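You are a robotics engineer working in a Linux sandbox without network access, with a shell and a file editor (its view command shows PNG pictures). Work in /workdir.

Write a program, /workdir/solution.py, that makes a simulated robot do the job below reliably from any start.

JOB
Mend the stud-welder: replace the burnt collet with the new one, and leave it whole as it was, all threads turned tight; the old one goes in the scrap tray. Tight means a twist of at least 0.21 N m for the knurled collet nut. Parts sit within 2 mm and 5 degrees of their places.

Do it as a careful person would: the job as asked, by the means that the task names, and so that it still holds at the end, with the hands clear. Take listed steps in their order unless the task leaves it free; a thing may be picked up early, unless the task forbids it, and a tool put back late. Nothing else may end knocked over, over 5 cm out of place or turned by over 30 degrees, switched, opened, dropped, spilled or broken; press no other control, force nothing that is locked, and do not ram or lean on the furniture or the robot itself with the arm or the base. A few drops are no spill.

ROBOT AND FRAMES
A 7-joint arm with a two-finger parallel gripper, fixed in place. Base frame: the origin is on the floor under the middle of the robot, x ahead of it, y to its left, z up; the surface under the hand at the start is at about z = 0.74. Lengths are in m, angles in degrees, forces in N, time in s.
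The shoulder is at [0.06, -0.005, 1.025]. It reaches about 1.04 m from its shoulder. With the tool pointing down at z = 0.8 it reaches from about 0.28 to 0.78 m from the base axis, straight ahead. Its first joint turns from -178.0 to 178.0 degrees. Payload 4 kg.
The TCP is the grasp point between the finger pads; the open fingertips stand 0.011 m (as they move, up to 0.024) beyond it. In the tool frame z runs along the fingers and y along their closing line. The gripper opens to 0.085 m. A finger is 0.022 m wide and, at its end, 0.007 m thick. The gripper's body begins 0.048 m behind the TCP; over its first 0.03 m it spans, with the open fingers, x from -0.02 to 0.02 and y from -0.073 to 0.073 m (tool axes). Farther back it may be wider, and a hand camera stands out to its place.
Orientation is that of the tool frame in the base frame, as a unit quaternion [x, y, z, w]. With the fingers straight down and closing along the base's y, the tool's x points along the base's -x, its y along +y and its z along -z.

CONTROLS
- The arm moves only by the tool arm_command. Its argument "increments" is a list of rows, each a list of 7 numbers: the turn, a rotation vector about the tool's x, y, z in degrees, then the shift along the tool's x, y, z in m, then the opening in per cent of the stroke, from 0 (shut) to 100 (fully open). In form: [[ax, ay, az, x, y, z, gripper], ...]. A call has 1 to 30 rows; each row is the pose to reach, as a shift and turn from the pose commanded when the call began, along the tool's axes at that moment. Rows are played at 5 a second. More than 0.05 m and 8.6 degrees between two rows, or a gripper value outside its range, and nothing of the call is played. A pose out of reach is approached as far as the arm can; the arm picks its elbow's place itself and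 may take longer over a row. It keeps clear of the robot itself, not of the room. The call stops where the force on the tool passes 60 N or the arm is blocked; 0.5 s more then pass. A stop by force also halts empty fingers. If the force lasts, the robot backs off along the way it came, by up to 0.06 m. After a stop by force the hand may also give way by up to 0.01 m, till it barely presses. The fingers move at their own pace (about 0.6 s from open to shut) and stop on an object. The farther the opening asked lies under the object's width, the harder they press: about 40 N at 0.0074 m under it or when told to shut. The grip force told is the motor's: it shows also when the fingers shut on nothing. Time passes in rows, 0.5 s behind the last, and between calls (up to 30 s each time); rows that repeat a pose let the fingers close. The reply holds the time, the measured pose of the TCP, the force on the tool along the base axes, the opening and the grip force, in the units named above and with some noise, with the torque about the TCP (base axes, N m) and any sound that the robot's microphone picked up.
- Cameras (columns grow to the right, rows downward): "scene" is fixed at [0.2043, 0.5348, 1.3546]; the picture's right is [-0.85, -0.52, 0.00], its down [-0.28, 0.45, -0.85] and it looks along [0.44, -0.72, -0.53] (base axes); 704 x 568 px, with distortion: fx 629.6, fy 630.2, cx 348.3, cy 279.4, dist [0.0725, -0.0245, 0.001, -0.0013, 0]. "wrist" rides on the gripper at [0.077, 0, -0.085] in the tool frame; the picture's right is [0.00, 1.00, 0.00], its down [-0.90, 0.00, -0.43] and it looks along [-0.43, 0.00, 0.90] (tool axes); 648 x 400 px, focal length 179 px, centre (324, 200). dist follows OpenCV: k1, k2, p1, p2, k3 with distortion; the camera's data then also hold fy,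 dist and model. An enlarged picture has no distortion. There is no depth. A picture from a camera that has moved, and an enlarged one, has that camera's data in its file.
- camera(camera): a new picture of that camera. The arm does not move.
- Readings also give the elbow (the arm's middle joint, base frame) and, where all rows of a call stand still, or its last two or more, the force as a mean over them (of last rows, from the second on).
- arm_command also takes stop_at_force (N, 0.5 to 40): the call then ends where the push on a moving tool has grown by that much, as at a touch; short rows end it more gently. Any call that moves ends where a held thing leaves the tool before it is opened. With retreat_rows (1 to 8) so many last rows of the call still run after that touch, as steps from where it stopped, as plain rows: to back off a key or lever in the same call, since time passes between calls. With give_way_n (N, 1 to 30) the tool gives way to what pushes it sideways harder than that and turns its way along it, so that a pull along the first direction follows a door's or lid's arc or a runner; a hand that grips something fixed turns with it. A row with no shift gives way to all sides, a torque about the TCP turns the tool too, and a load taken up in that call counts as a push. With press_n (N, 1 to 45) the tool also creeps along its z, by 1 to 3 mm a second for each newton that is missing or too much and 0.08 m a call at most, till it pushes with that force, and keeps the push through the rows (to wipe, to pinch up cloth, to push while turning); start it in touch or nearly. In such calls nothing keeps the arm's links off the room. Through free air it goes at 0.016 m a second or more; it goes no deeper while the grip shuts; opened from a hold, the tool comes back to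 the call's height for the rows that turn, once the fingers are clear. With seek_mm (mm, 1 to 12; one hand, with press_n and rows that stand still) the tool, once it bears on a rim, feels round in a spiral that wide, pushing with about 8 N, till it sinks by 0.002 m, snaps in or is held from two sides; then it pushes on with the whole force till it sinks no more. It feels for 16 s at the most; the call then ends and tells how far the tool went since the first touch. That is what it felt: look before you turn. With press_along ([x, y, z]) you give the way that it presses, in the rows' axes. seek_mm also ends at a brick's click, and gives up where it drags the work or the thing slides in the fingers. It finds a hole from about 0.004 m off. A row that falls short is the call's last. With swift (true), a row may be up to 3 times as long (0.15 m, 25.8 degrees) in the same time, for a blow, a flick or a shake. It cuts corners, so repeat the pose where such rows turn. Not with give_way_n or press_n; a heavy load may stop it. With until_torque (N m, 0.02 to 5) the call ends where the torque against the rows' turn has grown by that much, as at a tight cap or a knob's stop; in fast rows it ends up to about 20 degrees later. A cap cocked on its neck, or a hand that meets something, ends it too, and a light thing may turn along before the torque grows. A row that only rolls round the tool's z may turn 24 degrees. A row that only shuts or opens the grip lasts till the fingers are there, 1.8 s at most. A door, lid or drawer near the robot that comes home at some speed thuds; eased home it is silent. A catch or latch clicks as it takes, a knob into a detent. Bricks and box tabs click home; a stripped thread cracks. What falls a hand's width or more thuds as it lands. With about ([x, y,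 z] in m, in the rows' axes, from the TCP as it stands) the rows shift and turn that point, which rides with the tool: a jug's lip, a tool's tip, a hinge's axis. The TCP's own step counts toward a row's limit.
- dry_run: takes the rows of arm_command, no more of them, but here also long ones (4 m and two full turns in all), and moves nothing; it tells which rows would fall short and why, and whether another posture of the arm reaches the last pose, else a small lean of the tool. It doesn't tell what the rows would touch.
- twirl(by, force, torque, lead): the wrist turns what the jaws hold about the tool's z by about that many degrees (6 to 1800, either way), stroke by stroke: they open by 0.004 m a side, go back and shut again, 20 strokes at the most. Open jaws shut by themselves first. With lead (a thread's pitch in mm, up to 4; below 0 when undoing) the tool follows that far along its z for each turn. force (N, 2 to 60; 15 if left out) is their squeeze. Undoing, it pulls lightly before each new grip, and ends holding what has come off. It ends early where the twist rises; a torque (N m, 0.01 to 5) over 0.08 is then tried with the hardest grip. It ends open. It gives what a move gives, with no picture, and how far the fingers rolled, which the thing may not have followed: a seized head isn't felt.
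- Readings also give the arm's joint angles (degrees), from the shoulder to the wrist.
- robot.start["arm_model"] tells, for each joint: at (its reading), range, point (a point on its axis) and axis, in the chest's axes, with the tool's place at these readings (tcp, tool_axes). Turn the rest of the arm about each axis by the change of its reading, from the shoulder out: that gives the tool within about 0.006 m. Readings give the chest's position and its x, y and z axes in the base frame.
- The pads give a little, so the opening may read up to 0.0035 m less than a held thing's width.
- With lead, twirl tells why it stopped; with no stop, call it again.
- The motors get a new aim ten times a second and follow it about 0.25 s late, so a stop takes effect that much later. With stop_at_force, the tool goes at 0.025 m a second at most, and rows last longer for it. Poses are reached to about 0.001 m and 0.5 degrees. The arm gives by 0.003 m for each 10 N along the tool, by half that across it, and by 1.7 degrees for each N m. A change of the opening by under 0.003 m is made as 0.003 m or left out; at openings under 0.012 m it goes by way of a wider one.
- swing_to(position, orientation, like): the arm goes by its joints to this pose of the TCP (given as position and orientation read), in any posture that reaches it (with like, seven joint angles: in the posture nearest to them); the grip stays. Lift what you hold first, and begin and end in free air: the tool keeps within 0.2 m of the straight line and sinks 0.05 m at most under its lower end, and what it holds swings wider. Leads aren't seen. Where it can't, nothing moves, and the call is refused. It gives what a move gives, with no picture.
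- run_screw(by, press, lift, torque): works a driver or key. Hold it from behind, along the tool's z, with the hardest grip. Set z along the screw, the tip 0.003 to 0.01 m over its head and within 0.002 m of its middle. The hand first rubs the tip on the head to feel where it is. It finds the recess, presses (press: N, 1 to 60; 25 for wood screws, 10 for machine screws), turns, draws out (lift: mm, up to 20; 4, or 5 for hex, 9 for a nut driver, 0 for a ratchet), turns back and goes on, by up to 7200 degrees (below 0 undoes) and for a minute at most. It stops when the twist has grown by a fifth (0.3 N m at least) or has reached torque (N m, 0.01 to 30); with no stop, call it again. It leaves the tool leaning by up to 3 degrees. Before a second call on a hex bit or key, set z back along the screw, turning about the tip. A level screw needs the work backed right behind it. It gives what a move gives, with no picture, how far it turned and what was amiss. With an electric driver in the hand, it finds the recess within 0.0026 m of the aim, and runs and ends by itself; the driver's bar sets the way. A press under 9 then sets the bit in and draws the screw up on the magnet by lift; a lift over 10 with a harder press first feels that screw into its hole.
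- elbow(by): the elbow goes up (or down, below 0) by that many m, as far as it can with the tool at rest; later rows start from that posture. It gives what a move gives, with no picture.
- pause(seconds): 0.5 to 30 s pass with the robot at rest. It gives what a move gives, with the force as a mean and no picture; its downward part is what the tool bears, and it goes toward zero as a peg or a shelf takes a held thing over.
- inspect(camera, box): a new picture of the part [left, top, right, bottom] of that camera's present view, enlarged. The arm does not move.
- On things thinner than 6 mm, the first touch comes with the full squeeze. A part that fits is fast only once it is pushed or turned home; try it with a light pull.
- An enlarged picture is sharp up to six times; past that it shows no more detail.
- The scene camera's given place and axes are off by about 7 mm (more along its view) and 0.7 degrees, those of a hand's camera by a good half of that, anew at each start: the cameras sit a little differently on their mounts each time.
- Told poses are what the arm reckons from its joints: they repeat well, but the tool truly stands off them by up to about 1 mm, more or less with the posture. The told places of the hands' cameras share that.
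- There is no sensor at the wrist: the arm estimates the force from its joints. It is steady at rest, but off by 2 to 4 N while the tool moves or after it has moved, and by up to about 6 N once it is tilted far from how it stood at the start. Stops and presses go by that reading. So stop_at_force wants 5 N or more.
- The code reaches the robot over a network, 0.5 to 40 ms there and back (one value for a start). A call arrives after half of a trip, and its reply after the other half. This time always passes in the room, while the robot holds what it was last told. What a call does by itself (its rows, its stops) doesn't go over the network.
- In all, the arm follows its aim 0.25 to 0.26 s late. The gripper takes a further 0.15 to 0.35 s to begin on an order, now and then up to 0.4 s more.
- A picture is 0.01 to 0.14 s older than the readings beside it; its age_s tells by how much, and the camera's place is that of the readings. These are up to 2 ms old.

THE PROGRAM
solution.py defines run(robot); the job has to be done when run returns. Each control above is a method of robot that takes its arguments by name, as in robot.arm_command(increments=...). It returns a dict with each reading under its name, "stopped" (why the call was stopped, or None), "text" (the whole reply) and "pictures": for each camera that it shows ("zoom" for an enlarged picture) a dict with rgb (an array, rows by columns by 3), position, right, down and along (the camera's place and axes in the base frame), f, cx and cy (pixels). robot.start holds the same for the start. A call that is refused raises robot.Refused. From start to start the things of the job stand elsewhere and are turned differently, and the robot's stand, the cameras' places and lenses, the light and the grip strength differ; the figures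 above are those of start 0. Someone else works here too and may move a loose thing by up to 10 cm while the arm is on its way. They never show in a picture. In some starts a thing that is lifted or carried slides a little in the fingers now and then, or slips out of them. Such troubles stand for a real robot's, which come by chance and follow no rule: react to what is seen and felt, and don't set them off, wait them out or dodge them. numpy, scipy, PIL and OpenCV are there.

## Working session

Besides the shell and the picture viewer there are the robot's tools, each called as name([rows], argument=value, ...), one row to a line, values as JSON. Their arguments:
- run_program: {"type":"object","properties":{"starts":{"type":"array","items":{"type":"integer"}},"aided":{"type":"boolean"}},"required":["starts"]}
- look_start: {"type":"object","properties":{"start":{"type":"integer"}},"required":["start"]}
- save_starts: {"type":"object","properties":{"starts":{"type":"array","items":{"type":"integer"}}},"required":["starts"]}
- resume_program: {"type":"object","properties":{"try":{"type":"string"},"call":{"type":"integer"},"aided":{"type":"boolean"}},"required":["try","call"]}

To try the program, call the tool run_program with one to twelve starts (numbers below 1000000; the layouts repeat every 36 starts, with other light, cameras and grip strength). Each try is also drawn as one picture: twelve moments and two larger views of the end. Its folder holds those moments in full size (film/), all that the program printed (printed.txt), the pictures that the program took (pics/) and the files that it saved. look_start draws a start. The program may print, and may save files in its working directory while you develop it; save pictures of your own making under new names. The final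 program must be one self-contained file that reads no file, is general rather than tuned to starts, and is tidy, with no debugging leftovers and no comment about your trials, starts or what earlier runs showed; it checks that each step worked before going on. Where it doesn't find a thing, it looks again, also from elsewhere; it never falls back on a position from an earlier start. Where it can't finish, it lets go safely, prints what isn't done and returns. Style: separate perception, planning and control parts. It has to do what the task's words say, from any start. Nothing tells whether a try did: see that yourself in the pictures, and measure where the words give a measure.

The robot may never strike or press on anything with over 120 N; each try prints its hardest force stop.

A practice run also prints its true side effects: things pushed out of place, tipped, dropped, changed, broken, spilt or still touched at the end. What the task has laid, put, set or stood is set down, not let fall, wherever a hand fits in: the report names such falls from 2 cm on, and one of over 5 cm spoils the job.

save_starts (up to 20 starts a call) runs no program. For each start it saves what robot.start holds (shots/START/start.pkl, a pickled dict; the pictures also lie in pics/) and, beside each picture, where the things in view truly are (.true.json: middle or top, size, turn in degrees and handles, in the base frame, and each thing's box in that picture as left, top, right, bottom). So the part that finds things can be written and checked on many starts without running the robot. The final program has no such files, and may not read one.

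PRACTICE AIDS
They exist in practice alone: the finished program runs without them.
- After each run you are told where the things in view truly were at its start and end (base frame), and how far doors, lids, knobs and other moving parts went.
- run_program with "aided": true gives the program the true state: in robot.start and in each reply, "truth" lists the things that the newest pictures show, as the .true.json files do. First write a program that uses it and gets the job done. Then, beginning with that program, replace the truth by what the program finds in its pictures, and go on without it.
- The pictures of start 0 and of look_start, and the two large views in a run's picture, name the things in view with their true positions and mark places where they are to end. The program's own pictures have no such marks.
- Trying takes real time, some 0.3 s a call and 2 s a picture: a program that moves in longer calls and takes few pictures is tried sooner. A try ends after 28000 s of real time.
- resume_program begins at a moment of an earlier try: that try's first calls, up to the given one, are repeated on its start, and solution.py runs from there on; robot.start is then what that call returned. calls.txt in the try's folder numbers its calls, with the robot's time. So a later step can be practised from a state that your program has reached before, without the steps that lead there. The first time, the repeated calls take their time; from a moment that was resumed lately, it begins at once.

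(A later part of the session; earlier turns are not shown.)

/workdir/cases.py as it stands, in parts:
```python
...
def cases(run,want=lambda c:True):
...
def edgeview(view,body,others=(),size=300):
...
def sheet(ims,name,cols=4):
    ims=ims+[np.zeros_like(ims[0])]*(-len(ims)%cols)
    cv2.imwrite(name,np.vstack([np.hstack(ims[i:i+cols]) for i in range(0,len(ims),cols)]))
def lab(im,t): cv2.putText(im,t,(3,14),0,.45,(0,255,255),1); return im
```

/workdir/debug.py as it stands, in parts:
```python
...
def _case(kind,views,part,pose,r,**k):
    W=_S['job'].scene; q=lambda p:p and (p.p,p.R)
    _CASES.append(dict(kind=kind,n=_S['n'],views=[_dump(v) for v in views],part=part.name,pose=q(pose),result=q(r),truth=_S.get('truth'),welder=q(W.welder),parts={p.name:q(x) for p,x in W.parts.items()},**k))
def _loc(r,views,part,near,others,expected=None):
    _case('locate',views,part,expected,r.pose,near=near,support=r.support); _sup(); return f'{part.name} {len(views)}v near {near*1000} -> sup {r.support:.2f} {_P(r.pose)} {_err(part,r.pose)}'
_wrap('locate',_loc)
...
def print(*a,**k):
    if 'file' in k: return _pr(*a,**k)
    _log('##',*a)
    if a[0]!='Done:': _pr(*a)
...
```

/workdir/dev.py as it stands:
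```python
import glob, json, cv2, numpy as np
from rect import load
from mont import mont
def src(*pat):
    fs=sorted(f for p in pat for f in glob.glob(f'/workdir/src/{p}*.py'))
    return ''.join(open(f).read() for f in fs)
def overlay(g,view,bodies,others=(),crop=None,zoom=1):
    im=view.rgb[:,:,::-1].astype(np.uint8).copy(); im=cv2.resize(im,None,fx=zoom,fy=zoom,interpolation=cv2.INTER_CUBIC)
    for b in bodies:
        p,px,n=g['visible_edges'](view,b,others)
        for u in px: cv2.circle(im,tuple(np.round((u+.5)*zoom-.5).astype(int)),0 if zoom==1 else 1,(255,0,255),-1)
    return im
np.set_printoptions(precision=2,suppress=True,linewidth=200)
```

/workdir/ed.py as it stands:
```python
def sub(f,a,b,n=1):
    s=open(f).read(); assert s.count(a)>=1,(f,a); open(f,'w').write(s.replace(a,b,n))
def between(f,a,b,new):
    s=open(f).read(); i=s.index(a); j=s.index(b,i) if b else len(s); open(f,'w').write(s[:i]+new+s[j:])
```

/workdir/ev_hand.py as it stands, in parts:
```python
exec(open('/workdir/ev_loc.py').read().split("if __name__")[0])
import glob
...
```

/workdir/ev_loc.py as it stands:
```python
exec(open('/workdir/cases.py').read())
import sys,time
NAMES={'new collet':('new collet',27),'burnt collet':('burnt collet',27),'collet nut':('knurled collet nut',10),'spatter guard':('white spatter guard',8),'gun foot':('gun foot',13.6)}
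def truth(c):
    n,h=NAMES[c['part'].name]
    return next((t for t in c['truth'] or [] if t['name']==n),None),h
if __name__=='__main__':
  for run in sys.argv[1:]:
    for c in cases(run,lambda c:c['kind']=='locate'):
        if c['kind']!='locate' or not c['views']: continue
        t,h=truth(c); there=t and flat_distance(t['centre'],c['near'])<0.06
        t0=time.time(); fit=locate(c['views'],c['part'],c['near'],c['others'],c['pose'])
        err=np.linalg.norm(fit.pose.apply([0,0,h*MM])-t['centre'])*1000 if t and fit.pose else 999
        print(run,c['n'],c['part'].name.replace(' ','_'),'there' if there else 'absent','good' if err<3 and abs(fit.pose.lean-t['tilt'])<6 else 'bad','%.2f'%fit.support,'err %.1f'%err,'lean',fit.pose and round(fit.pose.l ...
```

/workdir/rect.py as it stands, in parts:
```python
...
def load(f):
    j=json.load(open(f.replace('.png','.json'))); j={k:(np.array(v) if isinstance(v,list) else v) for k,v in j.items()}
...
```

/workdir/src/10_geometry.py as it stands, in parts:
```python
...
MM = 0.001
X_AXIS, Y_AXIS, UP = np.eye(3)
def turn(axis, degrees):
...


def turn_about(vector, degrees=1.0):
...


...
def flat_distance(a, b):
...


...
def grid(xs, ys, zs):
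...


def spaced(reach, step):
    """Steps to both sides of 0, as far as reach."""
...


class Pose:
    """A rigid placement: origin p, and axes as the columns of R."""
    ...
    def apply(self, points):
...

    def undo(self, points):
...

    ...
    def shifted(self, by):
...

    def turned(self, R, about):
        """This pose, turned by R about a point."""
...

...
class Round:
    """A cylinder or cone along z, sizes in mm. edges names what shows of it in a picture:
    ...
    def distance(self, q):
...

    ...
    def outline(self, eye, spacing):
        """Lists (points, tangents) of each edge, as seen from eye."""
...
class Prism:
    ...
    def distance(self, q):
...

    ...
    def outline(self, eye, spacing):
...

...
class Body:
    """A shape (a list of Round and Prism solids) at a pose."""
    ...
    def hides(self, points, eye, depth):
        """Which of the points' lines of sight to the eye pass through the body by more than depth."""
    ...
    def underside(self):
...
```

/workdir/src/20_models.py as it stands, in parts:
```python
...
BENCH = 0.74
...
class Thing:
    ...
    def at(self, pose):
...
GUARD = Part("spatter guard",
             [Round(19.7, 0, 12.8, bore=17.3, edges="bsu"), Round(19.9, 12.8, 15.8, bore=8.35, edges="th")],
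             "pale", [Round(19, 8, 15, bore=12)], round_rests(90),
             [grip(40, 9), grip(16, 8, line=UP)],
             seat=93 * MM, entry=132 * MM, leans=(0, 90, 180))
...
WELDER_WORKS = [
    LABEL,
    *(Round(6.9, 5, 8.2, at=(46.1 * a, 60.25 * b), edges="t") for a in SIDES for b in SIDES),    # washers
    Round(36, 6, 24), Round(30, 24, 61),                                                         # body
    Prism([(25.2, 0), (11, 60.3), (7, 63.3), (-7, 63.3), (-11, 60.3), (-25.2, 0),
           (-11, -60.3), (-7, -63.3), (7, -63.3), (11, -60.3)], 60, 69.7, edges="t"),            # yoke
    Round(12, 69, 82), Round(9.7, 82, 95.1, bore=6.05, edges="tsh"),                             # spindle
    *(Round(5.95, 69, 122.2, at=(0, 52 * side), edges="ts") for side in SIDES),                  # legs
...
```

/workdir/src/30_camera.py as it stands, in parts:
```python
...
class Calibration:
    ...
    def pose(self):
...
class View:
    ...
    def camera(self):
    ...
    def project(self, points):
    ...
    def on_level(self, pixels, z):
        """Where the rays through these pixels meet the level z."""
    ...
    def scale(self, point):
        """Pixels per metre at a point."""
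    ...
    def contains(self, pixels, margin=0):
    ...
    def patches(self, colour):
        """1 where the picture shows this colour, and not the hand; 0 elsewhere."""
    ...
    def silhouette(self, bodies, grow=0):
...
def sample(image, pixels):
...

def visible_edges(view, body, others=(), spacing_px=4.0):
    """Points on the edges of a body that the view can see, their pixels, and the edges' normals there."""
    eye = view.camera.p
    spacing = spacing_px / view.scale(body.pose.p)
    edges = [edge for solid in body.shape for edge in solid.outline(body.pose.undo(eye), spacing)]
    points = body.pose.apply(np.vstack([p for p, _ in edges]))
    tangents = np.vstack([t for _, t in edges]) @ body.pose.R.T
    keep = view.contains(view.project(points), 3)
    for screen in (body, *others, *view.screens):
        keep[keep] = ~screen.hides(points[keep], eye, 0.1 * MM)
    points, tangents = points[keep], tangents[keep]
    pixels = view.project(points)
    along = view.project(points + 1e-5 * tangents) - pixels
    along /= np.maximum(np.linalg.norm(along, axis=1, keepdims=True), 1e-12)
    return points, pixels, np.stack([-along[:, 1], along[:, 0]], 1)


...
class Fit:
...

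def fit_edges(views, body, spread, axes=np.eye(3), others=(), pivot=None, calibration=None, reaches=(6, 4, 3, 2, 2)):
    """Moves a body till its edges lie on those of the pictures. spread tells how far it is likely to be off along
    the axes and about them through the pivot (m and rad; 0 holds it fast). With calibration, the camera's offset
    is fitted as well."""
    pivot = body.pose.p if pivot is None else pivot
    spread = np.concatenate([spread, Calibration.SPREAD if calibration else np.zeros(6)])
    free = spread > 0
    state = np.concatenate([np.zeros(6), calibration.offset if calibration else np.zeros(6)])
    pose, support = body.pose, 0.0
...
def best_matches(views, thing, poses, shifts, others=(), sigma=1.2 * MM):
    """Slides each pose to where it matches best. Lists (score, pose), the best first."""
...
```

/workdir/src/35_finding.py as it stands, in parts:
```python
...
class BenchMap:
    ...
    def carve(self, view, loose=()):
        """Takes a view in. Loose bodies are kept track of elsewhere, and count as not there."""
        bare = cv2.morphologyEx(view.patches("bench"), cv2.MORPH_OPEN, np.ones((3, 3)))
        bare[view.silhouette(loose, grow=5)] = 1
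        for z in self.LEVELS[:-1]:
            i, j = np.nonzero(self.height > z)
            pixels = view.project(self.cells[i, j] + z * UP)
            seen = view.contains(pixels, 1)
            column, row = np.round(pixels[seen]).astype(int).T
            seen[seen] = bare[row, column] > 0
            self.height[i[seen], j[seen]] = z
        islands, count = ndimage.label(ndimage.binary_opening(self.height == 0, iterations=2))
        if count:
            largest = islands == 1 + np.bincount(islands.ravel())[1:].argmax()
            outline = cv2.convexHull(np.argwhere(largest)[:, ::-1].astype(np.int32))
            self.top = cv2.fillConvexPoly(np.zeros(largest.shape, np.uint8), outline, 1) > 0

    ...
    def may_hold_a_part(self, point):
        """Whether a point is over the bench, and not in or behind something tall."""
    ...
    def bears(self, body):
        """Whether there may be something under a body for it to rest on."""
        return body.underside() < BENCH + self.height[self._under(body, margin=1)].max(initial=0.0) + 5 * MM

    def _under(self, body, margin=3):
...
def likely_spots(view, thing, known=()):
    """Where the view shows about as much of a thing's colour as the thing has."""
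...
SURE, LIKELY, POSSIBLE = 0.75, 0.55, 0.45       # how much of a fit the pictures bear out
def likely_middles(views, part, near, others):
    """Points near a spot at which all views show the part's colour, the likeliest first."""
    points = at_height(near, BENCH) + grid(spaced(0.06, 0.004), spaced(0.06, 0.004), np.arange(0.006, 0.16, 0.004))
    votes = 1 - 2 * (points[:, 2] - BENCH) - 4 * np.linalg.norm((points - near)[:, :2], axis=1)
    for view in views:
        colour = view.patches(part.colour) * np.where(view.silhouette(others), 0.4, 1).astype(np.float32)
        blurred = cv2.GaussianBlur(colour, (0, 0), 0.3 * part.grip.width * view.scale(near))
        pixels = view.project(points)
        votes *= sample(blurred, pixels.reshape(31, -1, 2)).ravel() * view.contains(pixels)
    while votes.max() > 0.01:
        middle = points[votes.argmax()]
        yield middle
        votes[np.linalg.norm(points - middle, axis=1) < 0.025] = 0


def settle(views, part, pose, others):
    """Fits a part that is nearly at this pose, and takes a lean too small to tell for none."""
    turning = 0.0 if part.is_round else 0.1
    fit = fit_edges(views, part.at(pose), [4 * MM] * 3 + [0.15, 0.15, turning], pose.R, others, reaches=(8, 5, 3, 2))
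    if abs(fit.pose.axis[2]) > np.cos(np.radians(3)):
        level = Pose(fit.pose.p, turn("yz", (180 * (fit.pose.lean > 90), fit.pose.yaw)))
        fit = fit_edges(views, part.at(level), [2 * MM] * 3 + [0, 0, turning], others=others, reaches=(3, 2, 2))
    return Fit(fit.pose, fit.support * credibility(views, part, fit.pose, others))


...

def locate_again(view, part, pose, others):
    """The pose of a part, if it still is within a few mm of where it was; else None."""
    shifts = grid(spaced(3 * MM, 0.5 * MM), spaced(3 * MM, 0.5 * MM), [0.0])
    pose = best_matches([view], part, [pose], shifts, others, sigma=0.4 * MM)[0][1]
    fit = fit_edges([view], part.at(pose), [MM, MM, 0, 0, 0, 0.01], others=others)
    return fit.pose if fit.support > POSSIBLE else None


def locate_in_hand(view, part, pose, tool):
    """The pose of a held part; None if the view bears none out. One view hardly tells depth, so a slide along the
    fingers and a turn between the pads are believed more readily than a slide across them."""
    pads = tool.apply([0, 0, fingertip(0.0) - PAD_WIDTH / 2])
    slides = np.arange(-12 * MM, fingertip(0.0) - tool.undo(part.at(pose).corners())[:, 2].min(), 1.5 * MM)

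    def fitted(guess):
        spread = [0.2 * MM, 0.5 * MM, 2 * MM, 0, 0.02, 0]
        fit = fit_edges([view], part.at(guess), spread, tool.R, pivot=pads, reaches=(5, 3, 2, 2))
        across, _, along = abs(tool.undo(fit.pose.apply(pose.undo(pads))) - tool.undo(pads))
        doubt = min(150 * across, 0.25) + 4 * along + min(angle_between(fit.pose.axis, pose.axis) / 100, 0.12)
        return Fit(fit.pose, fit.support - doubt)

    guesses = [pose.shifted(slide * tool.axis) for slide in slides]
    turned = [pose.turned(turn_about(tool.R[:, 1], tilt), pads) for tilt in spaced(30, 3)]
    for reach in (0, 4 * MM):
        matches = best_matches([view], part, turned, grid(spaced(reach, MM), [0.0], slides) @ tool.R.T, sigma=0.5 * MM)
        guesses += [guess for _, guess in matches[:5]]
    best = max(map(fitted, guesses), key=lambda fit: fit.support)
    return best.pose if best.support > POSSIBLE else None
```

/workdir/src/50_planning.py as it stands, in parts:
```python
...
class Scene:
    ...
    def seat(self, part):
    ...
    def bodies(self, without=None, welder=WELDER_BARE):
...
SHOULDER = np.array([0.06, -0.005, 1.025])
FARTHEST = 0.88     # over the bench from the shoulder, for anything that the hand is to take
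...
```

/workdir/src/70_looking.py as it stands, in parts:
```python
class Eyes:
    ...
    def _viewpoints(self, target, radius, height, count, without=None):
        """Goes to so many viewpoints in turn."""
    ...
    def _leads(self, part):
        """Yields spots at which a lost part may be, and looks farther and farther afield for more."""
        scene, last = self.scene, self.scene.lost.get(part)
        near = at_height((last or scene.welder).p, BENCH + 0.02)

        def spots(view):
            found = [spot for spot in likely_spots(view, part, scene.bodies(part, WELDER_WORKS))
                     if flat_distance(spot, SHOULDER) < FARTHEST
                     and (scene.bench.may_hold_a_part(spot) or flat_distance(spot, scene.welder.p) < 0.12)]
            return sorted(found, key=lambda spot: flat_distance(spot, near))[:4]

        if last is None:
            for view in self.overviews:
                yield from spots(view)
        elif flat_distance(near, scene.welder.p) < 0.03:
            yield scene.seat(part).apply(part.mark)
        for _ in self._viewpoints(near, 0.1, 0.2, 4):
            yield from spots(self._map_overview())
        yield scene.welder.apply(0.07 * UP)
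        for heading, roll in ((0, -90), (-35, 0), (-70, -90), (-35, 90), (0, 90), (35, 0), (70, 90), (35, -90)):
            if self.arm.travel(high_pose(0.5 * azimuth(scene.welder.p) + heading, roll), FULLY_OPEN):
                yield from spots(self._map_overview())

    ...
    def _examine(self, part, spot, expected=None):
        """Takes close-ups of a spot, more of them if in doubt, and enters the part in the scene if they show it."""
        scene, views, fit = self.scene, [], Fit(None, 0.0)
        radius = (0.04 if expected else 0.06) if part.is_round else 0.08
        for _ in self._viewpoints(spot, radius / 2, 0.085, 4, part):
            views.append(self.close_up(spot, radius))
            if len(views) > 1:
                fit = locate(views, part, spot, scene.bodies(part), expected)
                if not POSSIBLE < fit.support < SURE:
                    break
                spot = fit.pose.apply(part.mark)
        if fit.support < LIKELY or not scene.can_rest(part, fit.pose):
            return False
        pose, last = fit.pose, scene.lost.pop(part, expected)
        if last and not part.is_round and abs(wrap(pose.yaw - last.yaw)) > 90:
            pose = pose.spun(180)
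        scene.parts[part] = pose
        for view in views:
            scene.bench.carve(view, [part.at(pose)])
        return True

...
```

View /workdir/v/a.png

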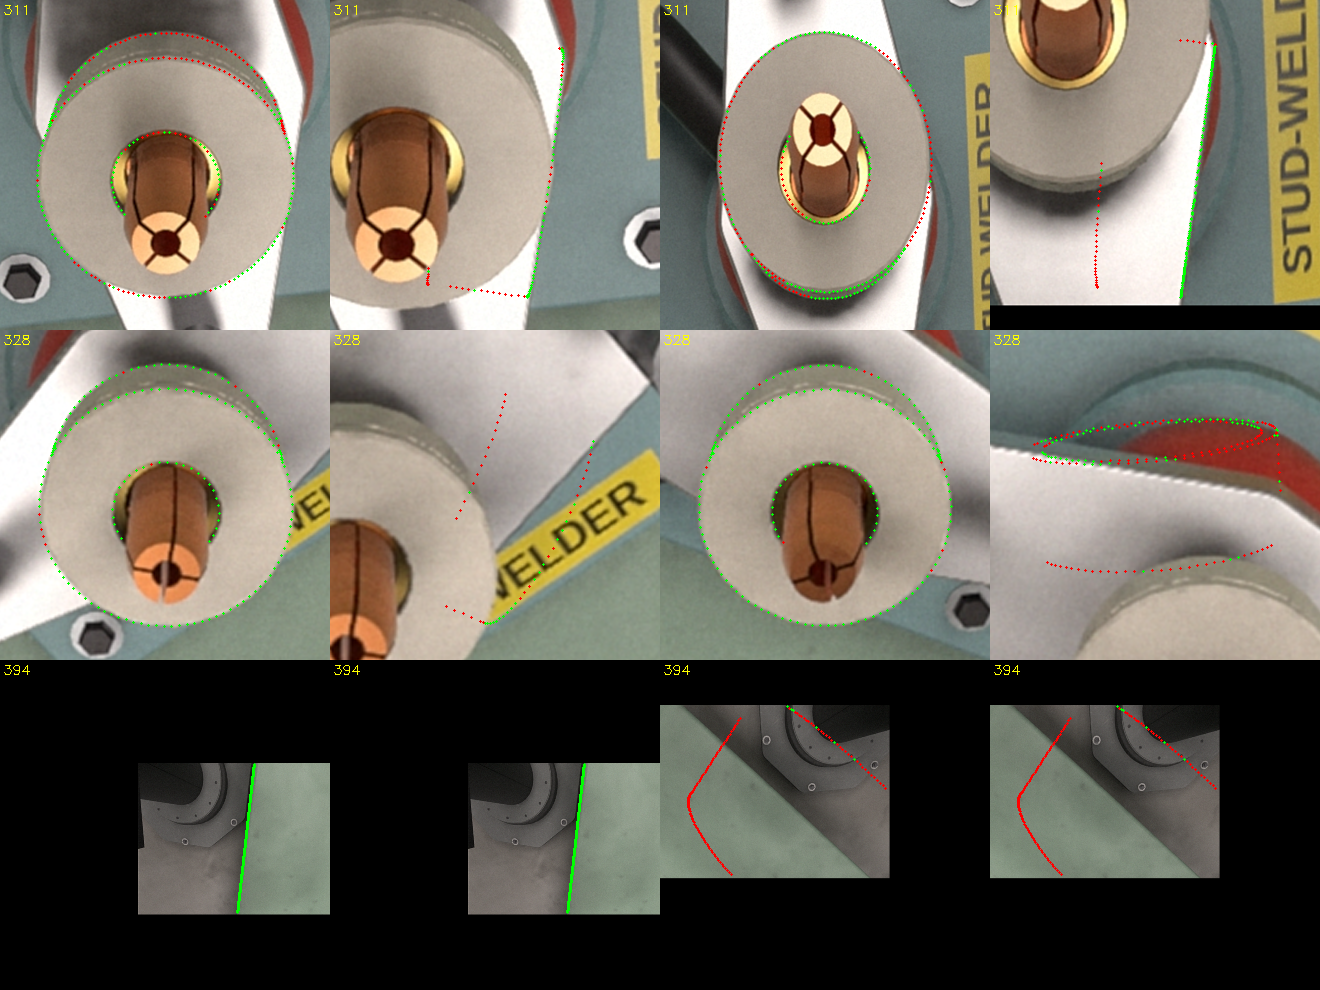

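View /workdir/v/b0.png

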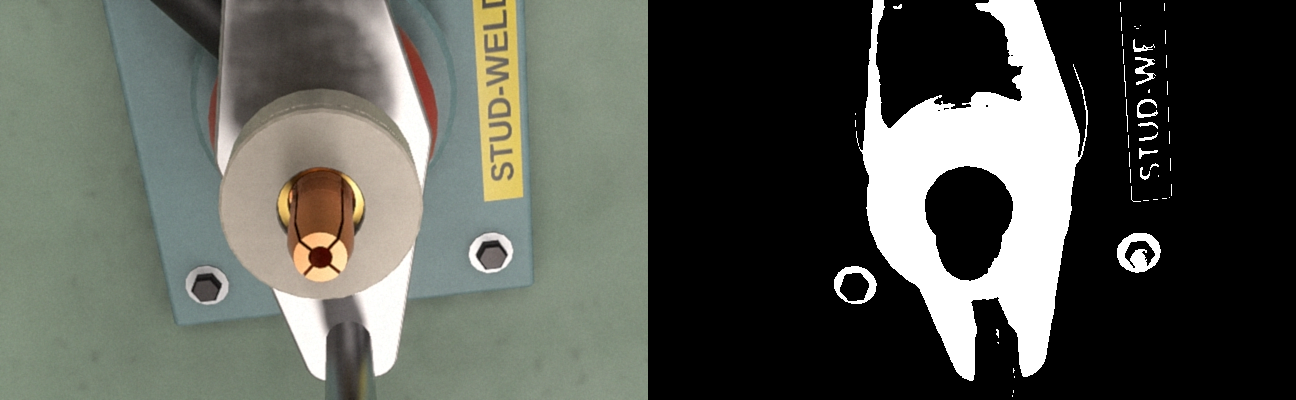

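```bash
cd /workdir && rm -f v/* && cat > /tmp/s.py <<'E'
exec(open('/workdir/cases.py').read())
ims=[]
for r in ('027_start40','027_start41','026_start1','026_start7'):
    D=pickle.load(open(f'/workdir/runs/{r}/cases.pkl','rb')); cells,h,top=D['bench']
    im=cv2.applyColorMap((h/0.28*255).astype('u1'),cv2.COLORMAP_JET); im[~top]//=2
    for x in (0,0.25,0.5,0.75): im[int((x+0.2)/0.005),::4]=255
    ims.append(lab(cv2.resize(im[::-1,::-1].copy(),None,fx=1.6,fy=1.6,interpolation=0),r))
sheet(ims,'/workdir/v/a.png',2)
E
python3 /tmp/s.py
```

```text
(no output)
```

View /workdir/v/a.png

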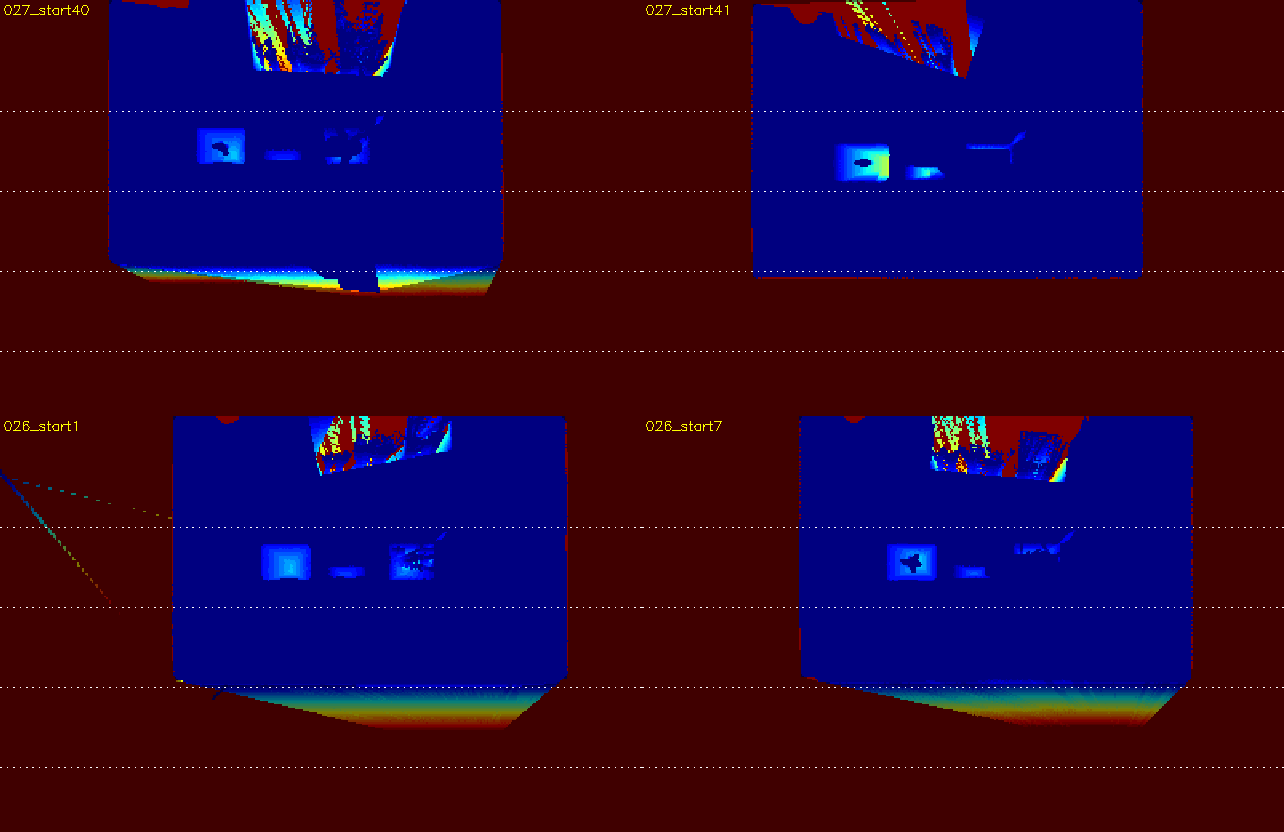

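```bash
cd /workdir && cat > /tmp/e7.py <<'E'
exec(open('/workdir/ed.py').read())
F='src/30_camera.py'
between(F,'def visible_edges','    pixels = view.project(points)\n    along','''def facing_edges(view, body, spacing_px=4.0):
    """Points and tangents of those edges of a body that face the camera."""
    eye, spacing = view.camera.p, spacing_px / view.scale(body.pose.p)
    edges = [edge for solid in body.shape for edge in solid.outline(body.pose.undo(eye), spacing)]
    points = body.pose.apply(np.vstack([p for p, _ in edges]))
    tangents = np.vstack([t for _, t in edges]) @ body.pose.R.T
    keep = ~body.hides(points, eye, 0.1 * MM)
    return points[keep], tangents[keep]


def visible_edges(view, body, others=(), spacing_px=4.0):
    """Points on the edges of a body that the view can see, their pixels, and the edges' normals there."""
    points, tangents = facing_edges(view, body, spacing_px)
    keep = view.contains(view.project(points), 3)
    for screen in (*others, *view.screens):
        keep[keep] = ~screen.hides(points[keep], view.camera.p, 0.1 * MM)
    points, tangents = points[keep], tangents[keep]
''')
F='src/35_finding.py'
sub(F,'''        bare = cv2.morphologyEx(view.patches("bench"), cv2.MORPH_OPEN, np.ones((3, 3)))
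        bare[view.silhouette(loose, grow=5)] = 1
''','''        patches, _ = ndimage.label(cv2.morphologyEx(view.patches("bench"), cv2.MORPH_OPEN, np.ones((3, 3))))
        wide = np.bincount(patches.ravel()) > 0.02 * patches.size
        bare = (patches > 0) & wide[patches] | view.silhouette(loose, grow=5)
''')
sub(F,'bare[row, column] > 0','bare[row, column]')
sub(F,'''        return body.underside() < BENCH + self.height[self._under(body, margin=1)].max(initial=0.0) + 5 * MM''',
'''        heights = self.height[self._under(body, margin=1) & self.top]
        return len(heights) > 0 and body.underside() < BENCH + heights.max() + 5 * MM''')
between(F,'    return Fit(fit.pose, fit.support * credibility','def locate_again','''    return Fit(fit.pose, evidence(views, part.at(fit.pose), others) * credibility(views, part, fit.pose, others))


def evidence(views, body, others):
    """How well the views bear a body out, each by the share of it that it sees. Glimpses count for little."""
    shares = np.array([len(visible_edges(view, body, others)[0]) / max(len(facing_edges(view, body)[0]), 1)
                       for view in views])
    supports = [fit_edges([view], body, np.zeros(6), others=others, reaches=(2,)).support for view in views]
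    return shares @ supports / max(shares.sum(), 0.6 * len(views))


def credibility(views, part, pose, others):
    """Less than 1 for a pose at which the part lacks its colour, or is sunk into something."""
    patch, skin = Body(part.patches, pose).skin(), part.at(pose).skin()
    coloured = np.mean([sample(view.patches(part.colour), view.project(patch)) for view in views])
    depth = -np.min([skin[:, 2] - BENCH, *(other.distance(skin) for other in others)], axis=0)
    return min(1.0, 0.5 + 2 * coloured) * max(1 - 3 * np.mean(depth > 4 * MM), 0.0)


def best_fit(fits):
    return max(fits, key=lambda fit: fit.support)


def locate(views, part, near, others, guesses=()):
    """The fit of a part that lies or stands near a spot. Guesses at its pose are tried first."""
    def best_of(poses, count):
        matches = best_matches(views, part, poses, grid(*[spaced(12 * MM, 2 * MM)] * 3), others)
        fit = best_fit(settle(views, part, pose, others) for _, pose in matches[:count])
        if 180 in part.leans:
            corners = part.at(fit.pose).corners()
            other_way_up = fit.pose.turned(turn_about(fit.pose.R[:, 1], 180), (corners.min(0) + corners.max(0)) / 2)
            fit = best_fit([fit, settle(views, part, other_way_up, others)])
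        return fit

    best = best_of(guesses, len(guesses)) if guesses else NO_FIT
    for middle in islice(likely_middles(views, part, near, others), 3):
        if best.support > SURE:
            break
        fit = best_of([Pose(middle - R @ part.mark, R) for R in part.rests], 5)
        if fit.support < SURE:
            leans = [turn_about(turn("z", yaw)[0], lean) for lean in (14, 28) for yaw in range(0, 360, 45)]
            fit = best_fit([fit, best_of([fit.pose.turned(R, fit.pose.apply(part.mark)) for R in leans], 4)])
        best = best_fit([best, fit])
    return best


''')
sub(F,'best = max(map(fitted, guesses), key=lambda fit: fit.support)','best = best_fit(map(fitted, guesses))')
sub('src/30_camera.py','''def fit_edges(''','''NO_FIT = Fit(None, 0.0)


def fit_edges(''')
sub('src/20_models.py','Round(12, 69, 82), Round(9.7, 82, 95.1, bore=6.05, edges="tsh"),                             # spindle',
 'Round(12, 69, 82, bore=6.05), Round(9.7, 82, 95.1, bore=6.05, edges="tsh"),                  # spindle')
F='src/70_looking.py'
sub(F,'self.scene, [], Fit(None, 0.0)','self.scene, [], NO_FIT')
sub(F,'''        for _ in self._viewpoints(spot, radius / 2, 0.085, 4, part):''','''        guesses = [expected] if expected else [scene.seat(part)] * (flat_distance(spot, scene.welder.p) < 0.04)
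        for _ in self._viewpoints(spot, radius / 2, 0.085, 4, part):''')
sub(F,'scene.bodies(part), expected)\n','scene.bodies(part), guesses)\n')
sub(F,'''                spot = fit.pose.apply(part.mark)
''','''                spot, guesses = fit.pose.apply(part.mark), guesses + [fit.pose]
''')
between(F,'        def spots(view):','        if last is None','''        def spots(view):
            found = [spot for spot in likely_spots(view, part, scene.bodies(part, WELDER_WORKS))
                     if flat_distance(spot, scene.welder.p) < 0.12 or flat_distance(spot, SHOULDER) < FARTHEST
                     and scene.bench.may_hold_a_part(view.on_level(view.project(spot), BENCH))]
            return sorted(found, key=lambda spot: flat_distance(spot, near))[:4]

''')
sub('debug.py',"""def _loc(r,views,part,near,others,expected=None):
    _case('locate',views,part,expected,""","""def _loc(r,views,part,near,others,guesses=()):
    _case('locate',views,part,guesses[0] if guesses else None,""")
sub('ev_loc.py',"c['others'],c['pose'])","c['others'],[c['pose']] if c['pose'] else [c['welder'].shifted(c['part'].seat*UP)]*(flat_distance(c['near'],c['welder'].p)<.04))")
sub('ev_loc.py',"if c['kind']!='locate' or not c['views']: continue","if c['kind']!='locate' or len(c['views'])<2: continue")
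sub('ev_loc.py',"print(run,c['n'],","print(run,c['n'],len(c['views']),")
E
python3 /tmp/e7.py; ./build.sh debug.py; export OMP_NUM_THREADS=1; (timeout 570 python3 ev_loc.py 027_start40 027_start42 025_start15 025_start3 > /tmp/ev1.txt 2>&1 &) ; timeout 570 python3 ev_loc.py 026_start7 025_start7 025_start12 023_start1/ 023_start4 > /tmp/ev2.txt 2>&1; sleep 5; wc -l /tmp/ev?.txt; cat /tmp/ev?.txt | awk '$6=="good"{print $7}' | sort -n | head -30 | xargs; cat /tmp/ev?.txt | awk '($6=="bad" && ($7>0.42 || $5=="there"))'; grep -A8 Traceback /tmp/ev?.txt
```

```text
  188 /tmp/ev1.txt
  187 /tmp/ev2.txt
  375 total
0.45 0.48 0.54 0.61 0.62 0.65 0.66 0.67 0.67 0.67 0.67 0.67 0.68 0.68 0.68 0.68 0.68 0.69 0.69 0.69 0.69 0.70 0.70 0.70 0.71 0.71 0.71 0.71 0.71 0.71
027_start40 318 2 spatter_guard there bad 0.10 err 68.5 lean 90 0 1.4s
027_start40 321 3 spatter_guard there bad 0.16 err 43.1 lean 8 0 2.8s
027_start40 354 2 spatter_guard absent bad 0.44 err 296.2 lean 90 0 3.0s
027_start40 357 3 spatter_guard absent bad 0.51 err 297.8 lean 80 0 4.5s
027_start40 394 2 spatter_guard absent bad 0.51 err 361.0 lean 86 0 2.2s
027_start40 411 2 spatter_guard absent bad 0.46 err 225.7 lean 111 0 2.8s
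027_start40 450 2 spatter_guard absent bad 0.44 err 194.7 lean 85 0 2.9s
027_start40 474 4 spatter_guard there bad 0.00 err 999.0 lean None 0 0.1s
027_start40 502 2 spatter_guard there bad 0.00 err 999.0 lean None 0 0.9s
027_start40 613 2 spatter_guard absent bad 0.53 err 212.0 lean 86 0 2.7s
027_start40 682 4 spatter_guard there bad 0.00 err 999.0 lean None 0 0.1s
027_start40 702 2 spatter_guard there bad 0.15 err 40.8 lean 92 0 2.3s
027_start40 794 2 spatter_guard absent bad 0.54 err 182.8 lean 93 0 2.7s
027_start40 836 2 spatter_guard absent bad 0.51 err 275.8 lean 85 0 3.0s
027_start40 840 3 spatter_guard absent bad 0.46 err 264.3 lean 87 0 4.3s
027_start40 846 4 spatter_guard absent bad 0.43 err 270.2 lean 101 0 5.9s
025_start15 149 2 gun_foot absent bad 0.48 err 461.8 lean 103 90 6.8s
025_start15 197 2 gun_foot absent bad 0.43 err 431.3 lean 0 90 6.6s
025_start15 245 2 gun_foot absent bad 0.54 err 434.3 lean 65 90 6.7s
025_start15 300 2 gun_foot absent bad 0.55 err 438.1 lean 65 90 6.4s
025_start15 398 2 spatter_guard absent bad 0.72 err 82.0 lean 105 180 2.8s
025_start15 403 2 spatter_guard absent bad 0.44 err 85.6 lean 78 180 3.6s
025_start15 412 2 spatter_guard absent bad 0.68 err 70.1 lean 105 180 2.8s
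025_start15 417 2 spatter_guard absent bad 0.46 err 82.1 lean 97 180 3.6s
025_start15 425 2 spatter_guard absent bad 0.67 err 72.0 lean 105 180 2.7s
025_start15 430 2 spatter_guard there bad 0.75 err 0.6 lean 0 180 2.9s
025_start15 508 2 spatter_guard absent bad 0.46 err 131.8 lean 92 0 2.8s
025_start15 515 2 spatter_guard absent bad 0.49 err 155.8 lean 104 0 3.6s
025_start15 527 2 spatter_guard absent bad 0.45 err 147.5 lean 101 0 2.8s
025_start15 546 2 spatter_guard absent bad 0.68 err 197.2 lean 104 0 2.8s
025_start15 565 2 spatter_guard absent bad 0.66 err 201.2 lean 78 0 2.7s
026_start7 239 2 burnt_collet absent bad 0.47 err 434.1 lean 87 0 2.1s
026_start7 392 2 new_collet absent bad 0.50 err 1.3 lean 80 96 2.4s
026_start7 395 3 new_collet absent bad 0.47 err 32.2 lean 94 96 3.8s
025_start7 52 2 gun_foot there bad 0.70 err 3.6 lean 77 86 6.7s
025_start7 56 2 gun_foot absent bad 0.55 err 343.9 lean 103 86 6.5s
025_start7 60 2 gun_foot absent bad 0.48 err 337.4 lean 63 86 6.5s
025_start7 89 2 gun_foot absent bad 0.47 err 334.1 lean 23 86 6.5s
025_start7 93 2 gun_foot absent bad 0.49 err 339.3 lean 68 86 6.5s
025_start7 98 2 gun_foot there bad 0.69 err 3.9 lean 76 86 6.6s
025_start7 131 2 gun_foot absent bad 0.43 err 348.6 lean 11 86 6.7s
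025_start7 156 2 gun_foot absent bad 0.59 err 346.0 lean 105 86 7.2s
025_start7 194 2 gun_foot absent bad 0.57 err 331.7 lean 63 86 6.8s
025_start7 206 2 gun_foot absent bad 0.78 err 452.9 lean 24 86 6.2s
025_start7 211 2 gun_foot absent bad 0.54 err 548.0 lean 14 86 6.6s
025_start7 219 2 gun_foot absent bad 0.44 err 469.0 lean 28 86 6.4s
025_start7 224 2 gun_foot absent bad 0.54 err 442.0 lean 121 86 7.3s
025_start7 232 2 gun_foot absent bad 0.46 err 526.8 lean 112 86 5.3s
025_start7 280 2 spatter_guard absent bad 0.48 err 137.9 lean 87 0 3.0s
025_start7 300 2 spatter_guard absent bad 0.66 err 145.2 lean 80 0 2.7s
025_start7 314 2 spatter_guard absent bad 0.44 err 153.5 lean 75 0 2.9s
025_start7 319 2 spatter_guard absent bad 0.68 err 146.2 lean 80 0 2.6s
025_start7 333 2 spatter_guard absent bad 0.46 err 144.9 lean 94 0 2.8s
025_start7 349 2 spatter_guard absent bad 0.50 err 142.2 lean 72 0 2.8s
025_start7 532 2 collet_nut absent bad 0.69 err 759.5 lean 94 98 2.2s
025_start7 548 2 collet_nut absent bad 0.57 err 742.3 lean 76 98 2.3s
025_start7 564 2 collet_nut absent bad 0.50 err 732.4 lean 70 98 2.5s
025_start7 572 2 collet_nut absent bad 0.49 err 645.9 lean 77 98 2.4s
025_start7 585 2 collet_nut absent bad 0.66 err 804.1 lean 50 98 2.6s
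025_start7 627 2 collet_nut absent bad 0.63 err 735.2 lean 83 98 2.5s
025_start7 632 2 collet_nut absent bad 0.50 err 737.4 lean 87 98 3.2s
025_start7 637 2 collet_nut absent bad 0.51 err 743.0 lean 85 98 3.5s
025_start7 701 2 new_collet there bad 0.49 err 89.7 lean 99 29 2.4s
025_start7 715 2 new_collet there bad 0.38 err 37.9 lean 121 97 2.7s
025_start7 727 2 new_collet there bad 0.48 err 32.6 lean 97 97 2.7s
025_start7 741 2 new_collet there bad 0.42 err 21.8 lean 95 97 2.8s
025_start12 82 2 gun_foot absent bad 0.48 err 510.3 lean 106 0 7.3s
025_start12 246 2 spatter_guard absent bad 0.58 err 823.7 lean 92 180 2.7s
025_start12 253 2 spatter_guard absent bad 0.44 err 837.1 lean 91 180 3.5s
025_start12 275 2 spatter_guard absent bad 0.49 err 921.2 lean 123 180 3.0s
025_start12 295 2 spatter_guard absent bad 0.44 err 999.0 lean 85 None 2.8s
025_start12 300 2 spatter_guard absent bad 0.46 err 836.1 lean 111 180 2.9s
025_start12 820 2 new_collet absent bad 0.50 err 143.4 lean 101 97 2.1s
025_start12 825 2 new_collet absent bad 0.45 err 174.2 lean 91 97 2.7s
/tmp/ev2.txt:Traceback (most recent call last):
/tmp/ev2.txt-  File "/workdir/ev_loc.py", line 9, in <module>
/tmp/ev2.txt-    for c in cases(run,lambda c:c['kind']=='locate'):
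/tmp/ev2.txt-             ~~~~~^^^^^^^^^^^^^^^^^^^^^^^^^^^^^^^^^^
/tmp/ev2.txt-  File "<string>", line 10, in cases
/tmp/ev2.txt-NotADirectoryError: [Errno 20] Not a directory: '/workdir/runs/023_start1/calls.txt/cases.pkl'
```

```bash
cd /workdir && cat /tmp/ev?.txt | awk '$6=="good" && $7<0.64'; rm -f v/* && cat > /tmp/s.py <<'E'
exec(open('/workdir/ev_loc.py').read().split("if __name__")[0])
ims=[]
for run,n in (('025_start15',430),('025_start7',52),('025_start7',701),('025_start7',715),('025_start7',727),('025_start7',741)):
    for c in cases(run,lambda c:c['kind']=='locate' and c['n']==n):
        fit=locate(c['views'],c['part'],c['near'],c['others'],[c['pose']] if c['pose'] else [c['welder'].shifted(c['part'].seat*UP)]*(flat_distance(c['near'],c['welder'].p)<.04))
        t,h=truth(c)
        for v in c['views']:
            if n in(430,52): ims.append(lab(edgeview(v,c['part'].at(fit.pose),c['others'],size=330),f'{n} {fit.support:.2f}'))
            else:
                im=v.rgb[:,:,::-1].astype('u1').copy(); u=v.project(np.array(t['centre'])); cv2.circle(im,tuple(u.astype(int)),4,(255,0,255),-1)
                for q in visible_edges(v,c['part'].at(fit.pose),c['others'])[1]: cv2.circle(im,tuple(q.astype(int)),1,(0,255,0),-1)
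                ims.append(lab(cv2.resize(im[:,124:524],(330,330)),f'{n} {fit.support:.2f}'))
sheet(ims,'/workdir/v/a.png')
E
python3 /tmp/s.py
```

```text
027_start40 219 3 collet_nut there good 0.61 err 1.1 lean 0 0 3.2s
027_start40 223 4 collet_nut there good 0.62 err 1.2 lean 0 0 4.5s
027_start40 340 3 spatter_guard there good 0.48 err 0.7 lean 0 0 2.8s
027_start40 706 3 spatter_guard there good 0.45 err 1.2 lean 0 0 1.7s
025_start15 279 2 gun_foot absent good 0.54 err 2.9 lean 88 90 4.4s
```

View /workdir/v/a.png

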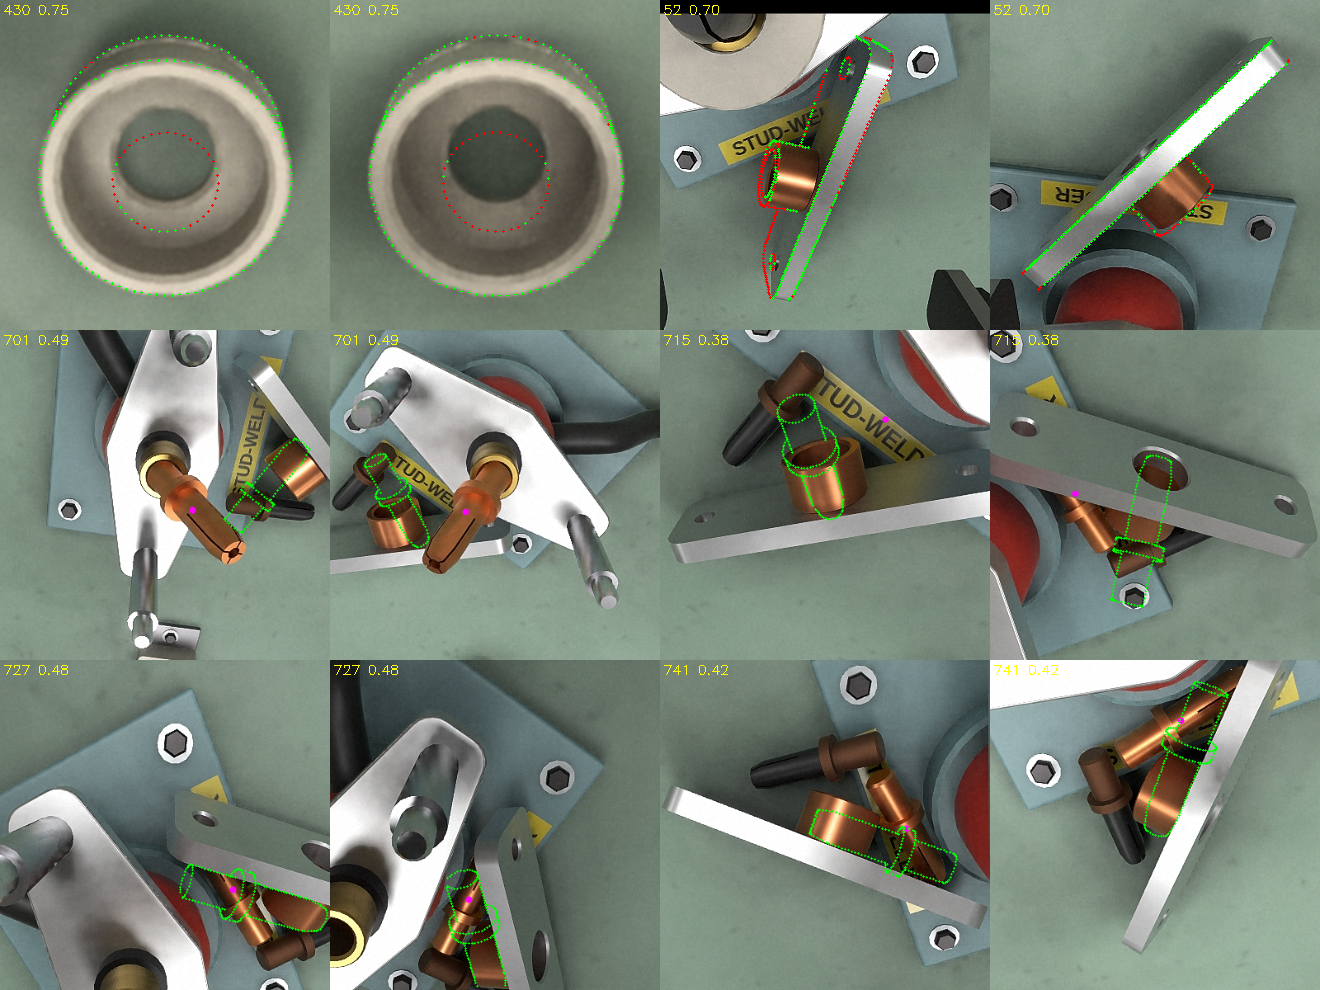

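```bash
cd /workdir && rm -f v/* && cat > /tmp/s.py <<'E'
exec(open('/workdir/ev_loc.py').read().split("if __name__")[0])
import glob
ims=[]
for run in ('025_start15','025_start12','025_start3','025_start7','023_start4'):
    for c in cases(run,lambda c:c['kind']=='locate' and c['part'] in('spatter guard','collet nut')):
        t,h=truth(c)
        if not t or t['tilt']<170 or flat_distance(t['centre'],c['near'])>.03 or len(c['views'])<2: continue
        P=c['part']; pose=Pose(np.array(t['centre'])+h*MM*UP,turn('y',180))
        outer=[Round(19.7,0,12.8,bore=17.3,edges='bs'),Round(19.9,12.8,15.8,bore=8.35,edges='t')] if P is GUARD else [Round(15.75,0,16,bore=10.6,edges='bs')]
        pose=fit_edges(c['views'],Body(outer,pose),[2*MM,2*MM,.3*MM,0,0,0]).pose
        f=lambda shape:fit_edges(c['views'],Body(shape,pose),np.zeros(6),reaches=(2,)).support
        rs=np.arange(15.5,18,.2) if P is GUARD else np.arange(9,12,.2)
        print(run,c['n'],P.name,'outer %.2f'%f(outer),'all %.2f'%f(P.shape),{round(r,1):round(f([Round(19,0,12,bore=r,edges='u')]),2) for r in rs})
        if P is GUARD: print('   hole',{round(z,1):round(f([Round(19,z,15.8,bore=8.35,edges='u')]),2) for z in np.arange(11,15,.5)})
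        ims+= [edgeview(v,P.at(pose),size=330) for v in c['views'][:1]]
sheet(ims[:12],'/workdir/v/a.png')
E
python3 /tmp/s.py | sed 's/np.float64//g'
```

```text
025_start15 430 spatter guard outer 0.77 all 0.73 {(15.5): 0.24, (15.7): 0.34, (15.9): 0.47, (16.1): 0.6, (16.3): 0.65, (16.5): 0.6, (16.7): 0.5, (16.9): 0.41, (17.1): 0.54, (17.3): 0.7, (17.5): 0.78, (17.7): 0.69, (17.9): 0.47}
   hole {(11.0): 0.45, (11.5): 0.53, (12.0): 0.67, (12.5): 0.8, (13.0): 0.88, (13.5): 0.9, (14.0): 0.84, (14.5): 0.73}
025_start3 301 collet nut outer 0.74 all 0.67 {(9.0): 0.31, (9.2): 0.32, (9.4): 0.32, (9.6): 0.42, (9.8): 0.54, (10.0): 0.66, (10.2): 0.65, (10.4): 0.55, (10.6): 0.43, (10.8): 0.56, (11.0): 0.81, (11.2): 0.89, (11.4): 0.75, (11.6): 0.49, (11.8): 0.24}
023_start4 199 collet nut outer 0.76 all 0.69 {(9.0): 0.26, (9.2): 0.25, (9.4): 0.3, (9.6): 0.41, (9.8): 0.57, (10.0): 0.71, (10.2): 0.78, (10.4): 0.66, (10.6): 0.51, (10.8): 0.57, (11.0): 0.8, (11.2): 0.87, (11.4): 0.75, (11.6): 0.5, (11.8): 0.28}
023_start4 218 collet nut outer 0.78 all 0.72 {(9.0): 0.27, (9.2): 0.27, (9.4): 0.31, (9.6): 0.41, (9.8): 0.53, (10.0): 0.67, (10.2): 0.68, (10.4): 0.62, (10.6): 0.57, (10.8): 0.6, (11.0): 0.74, (11.2): 0.78, (11.4): 0.68, (11.6): 0.49, (11.8): 0.31}
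```

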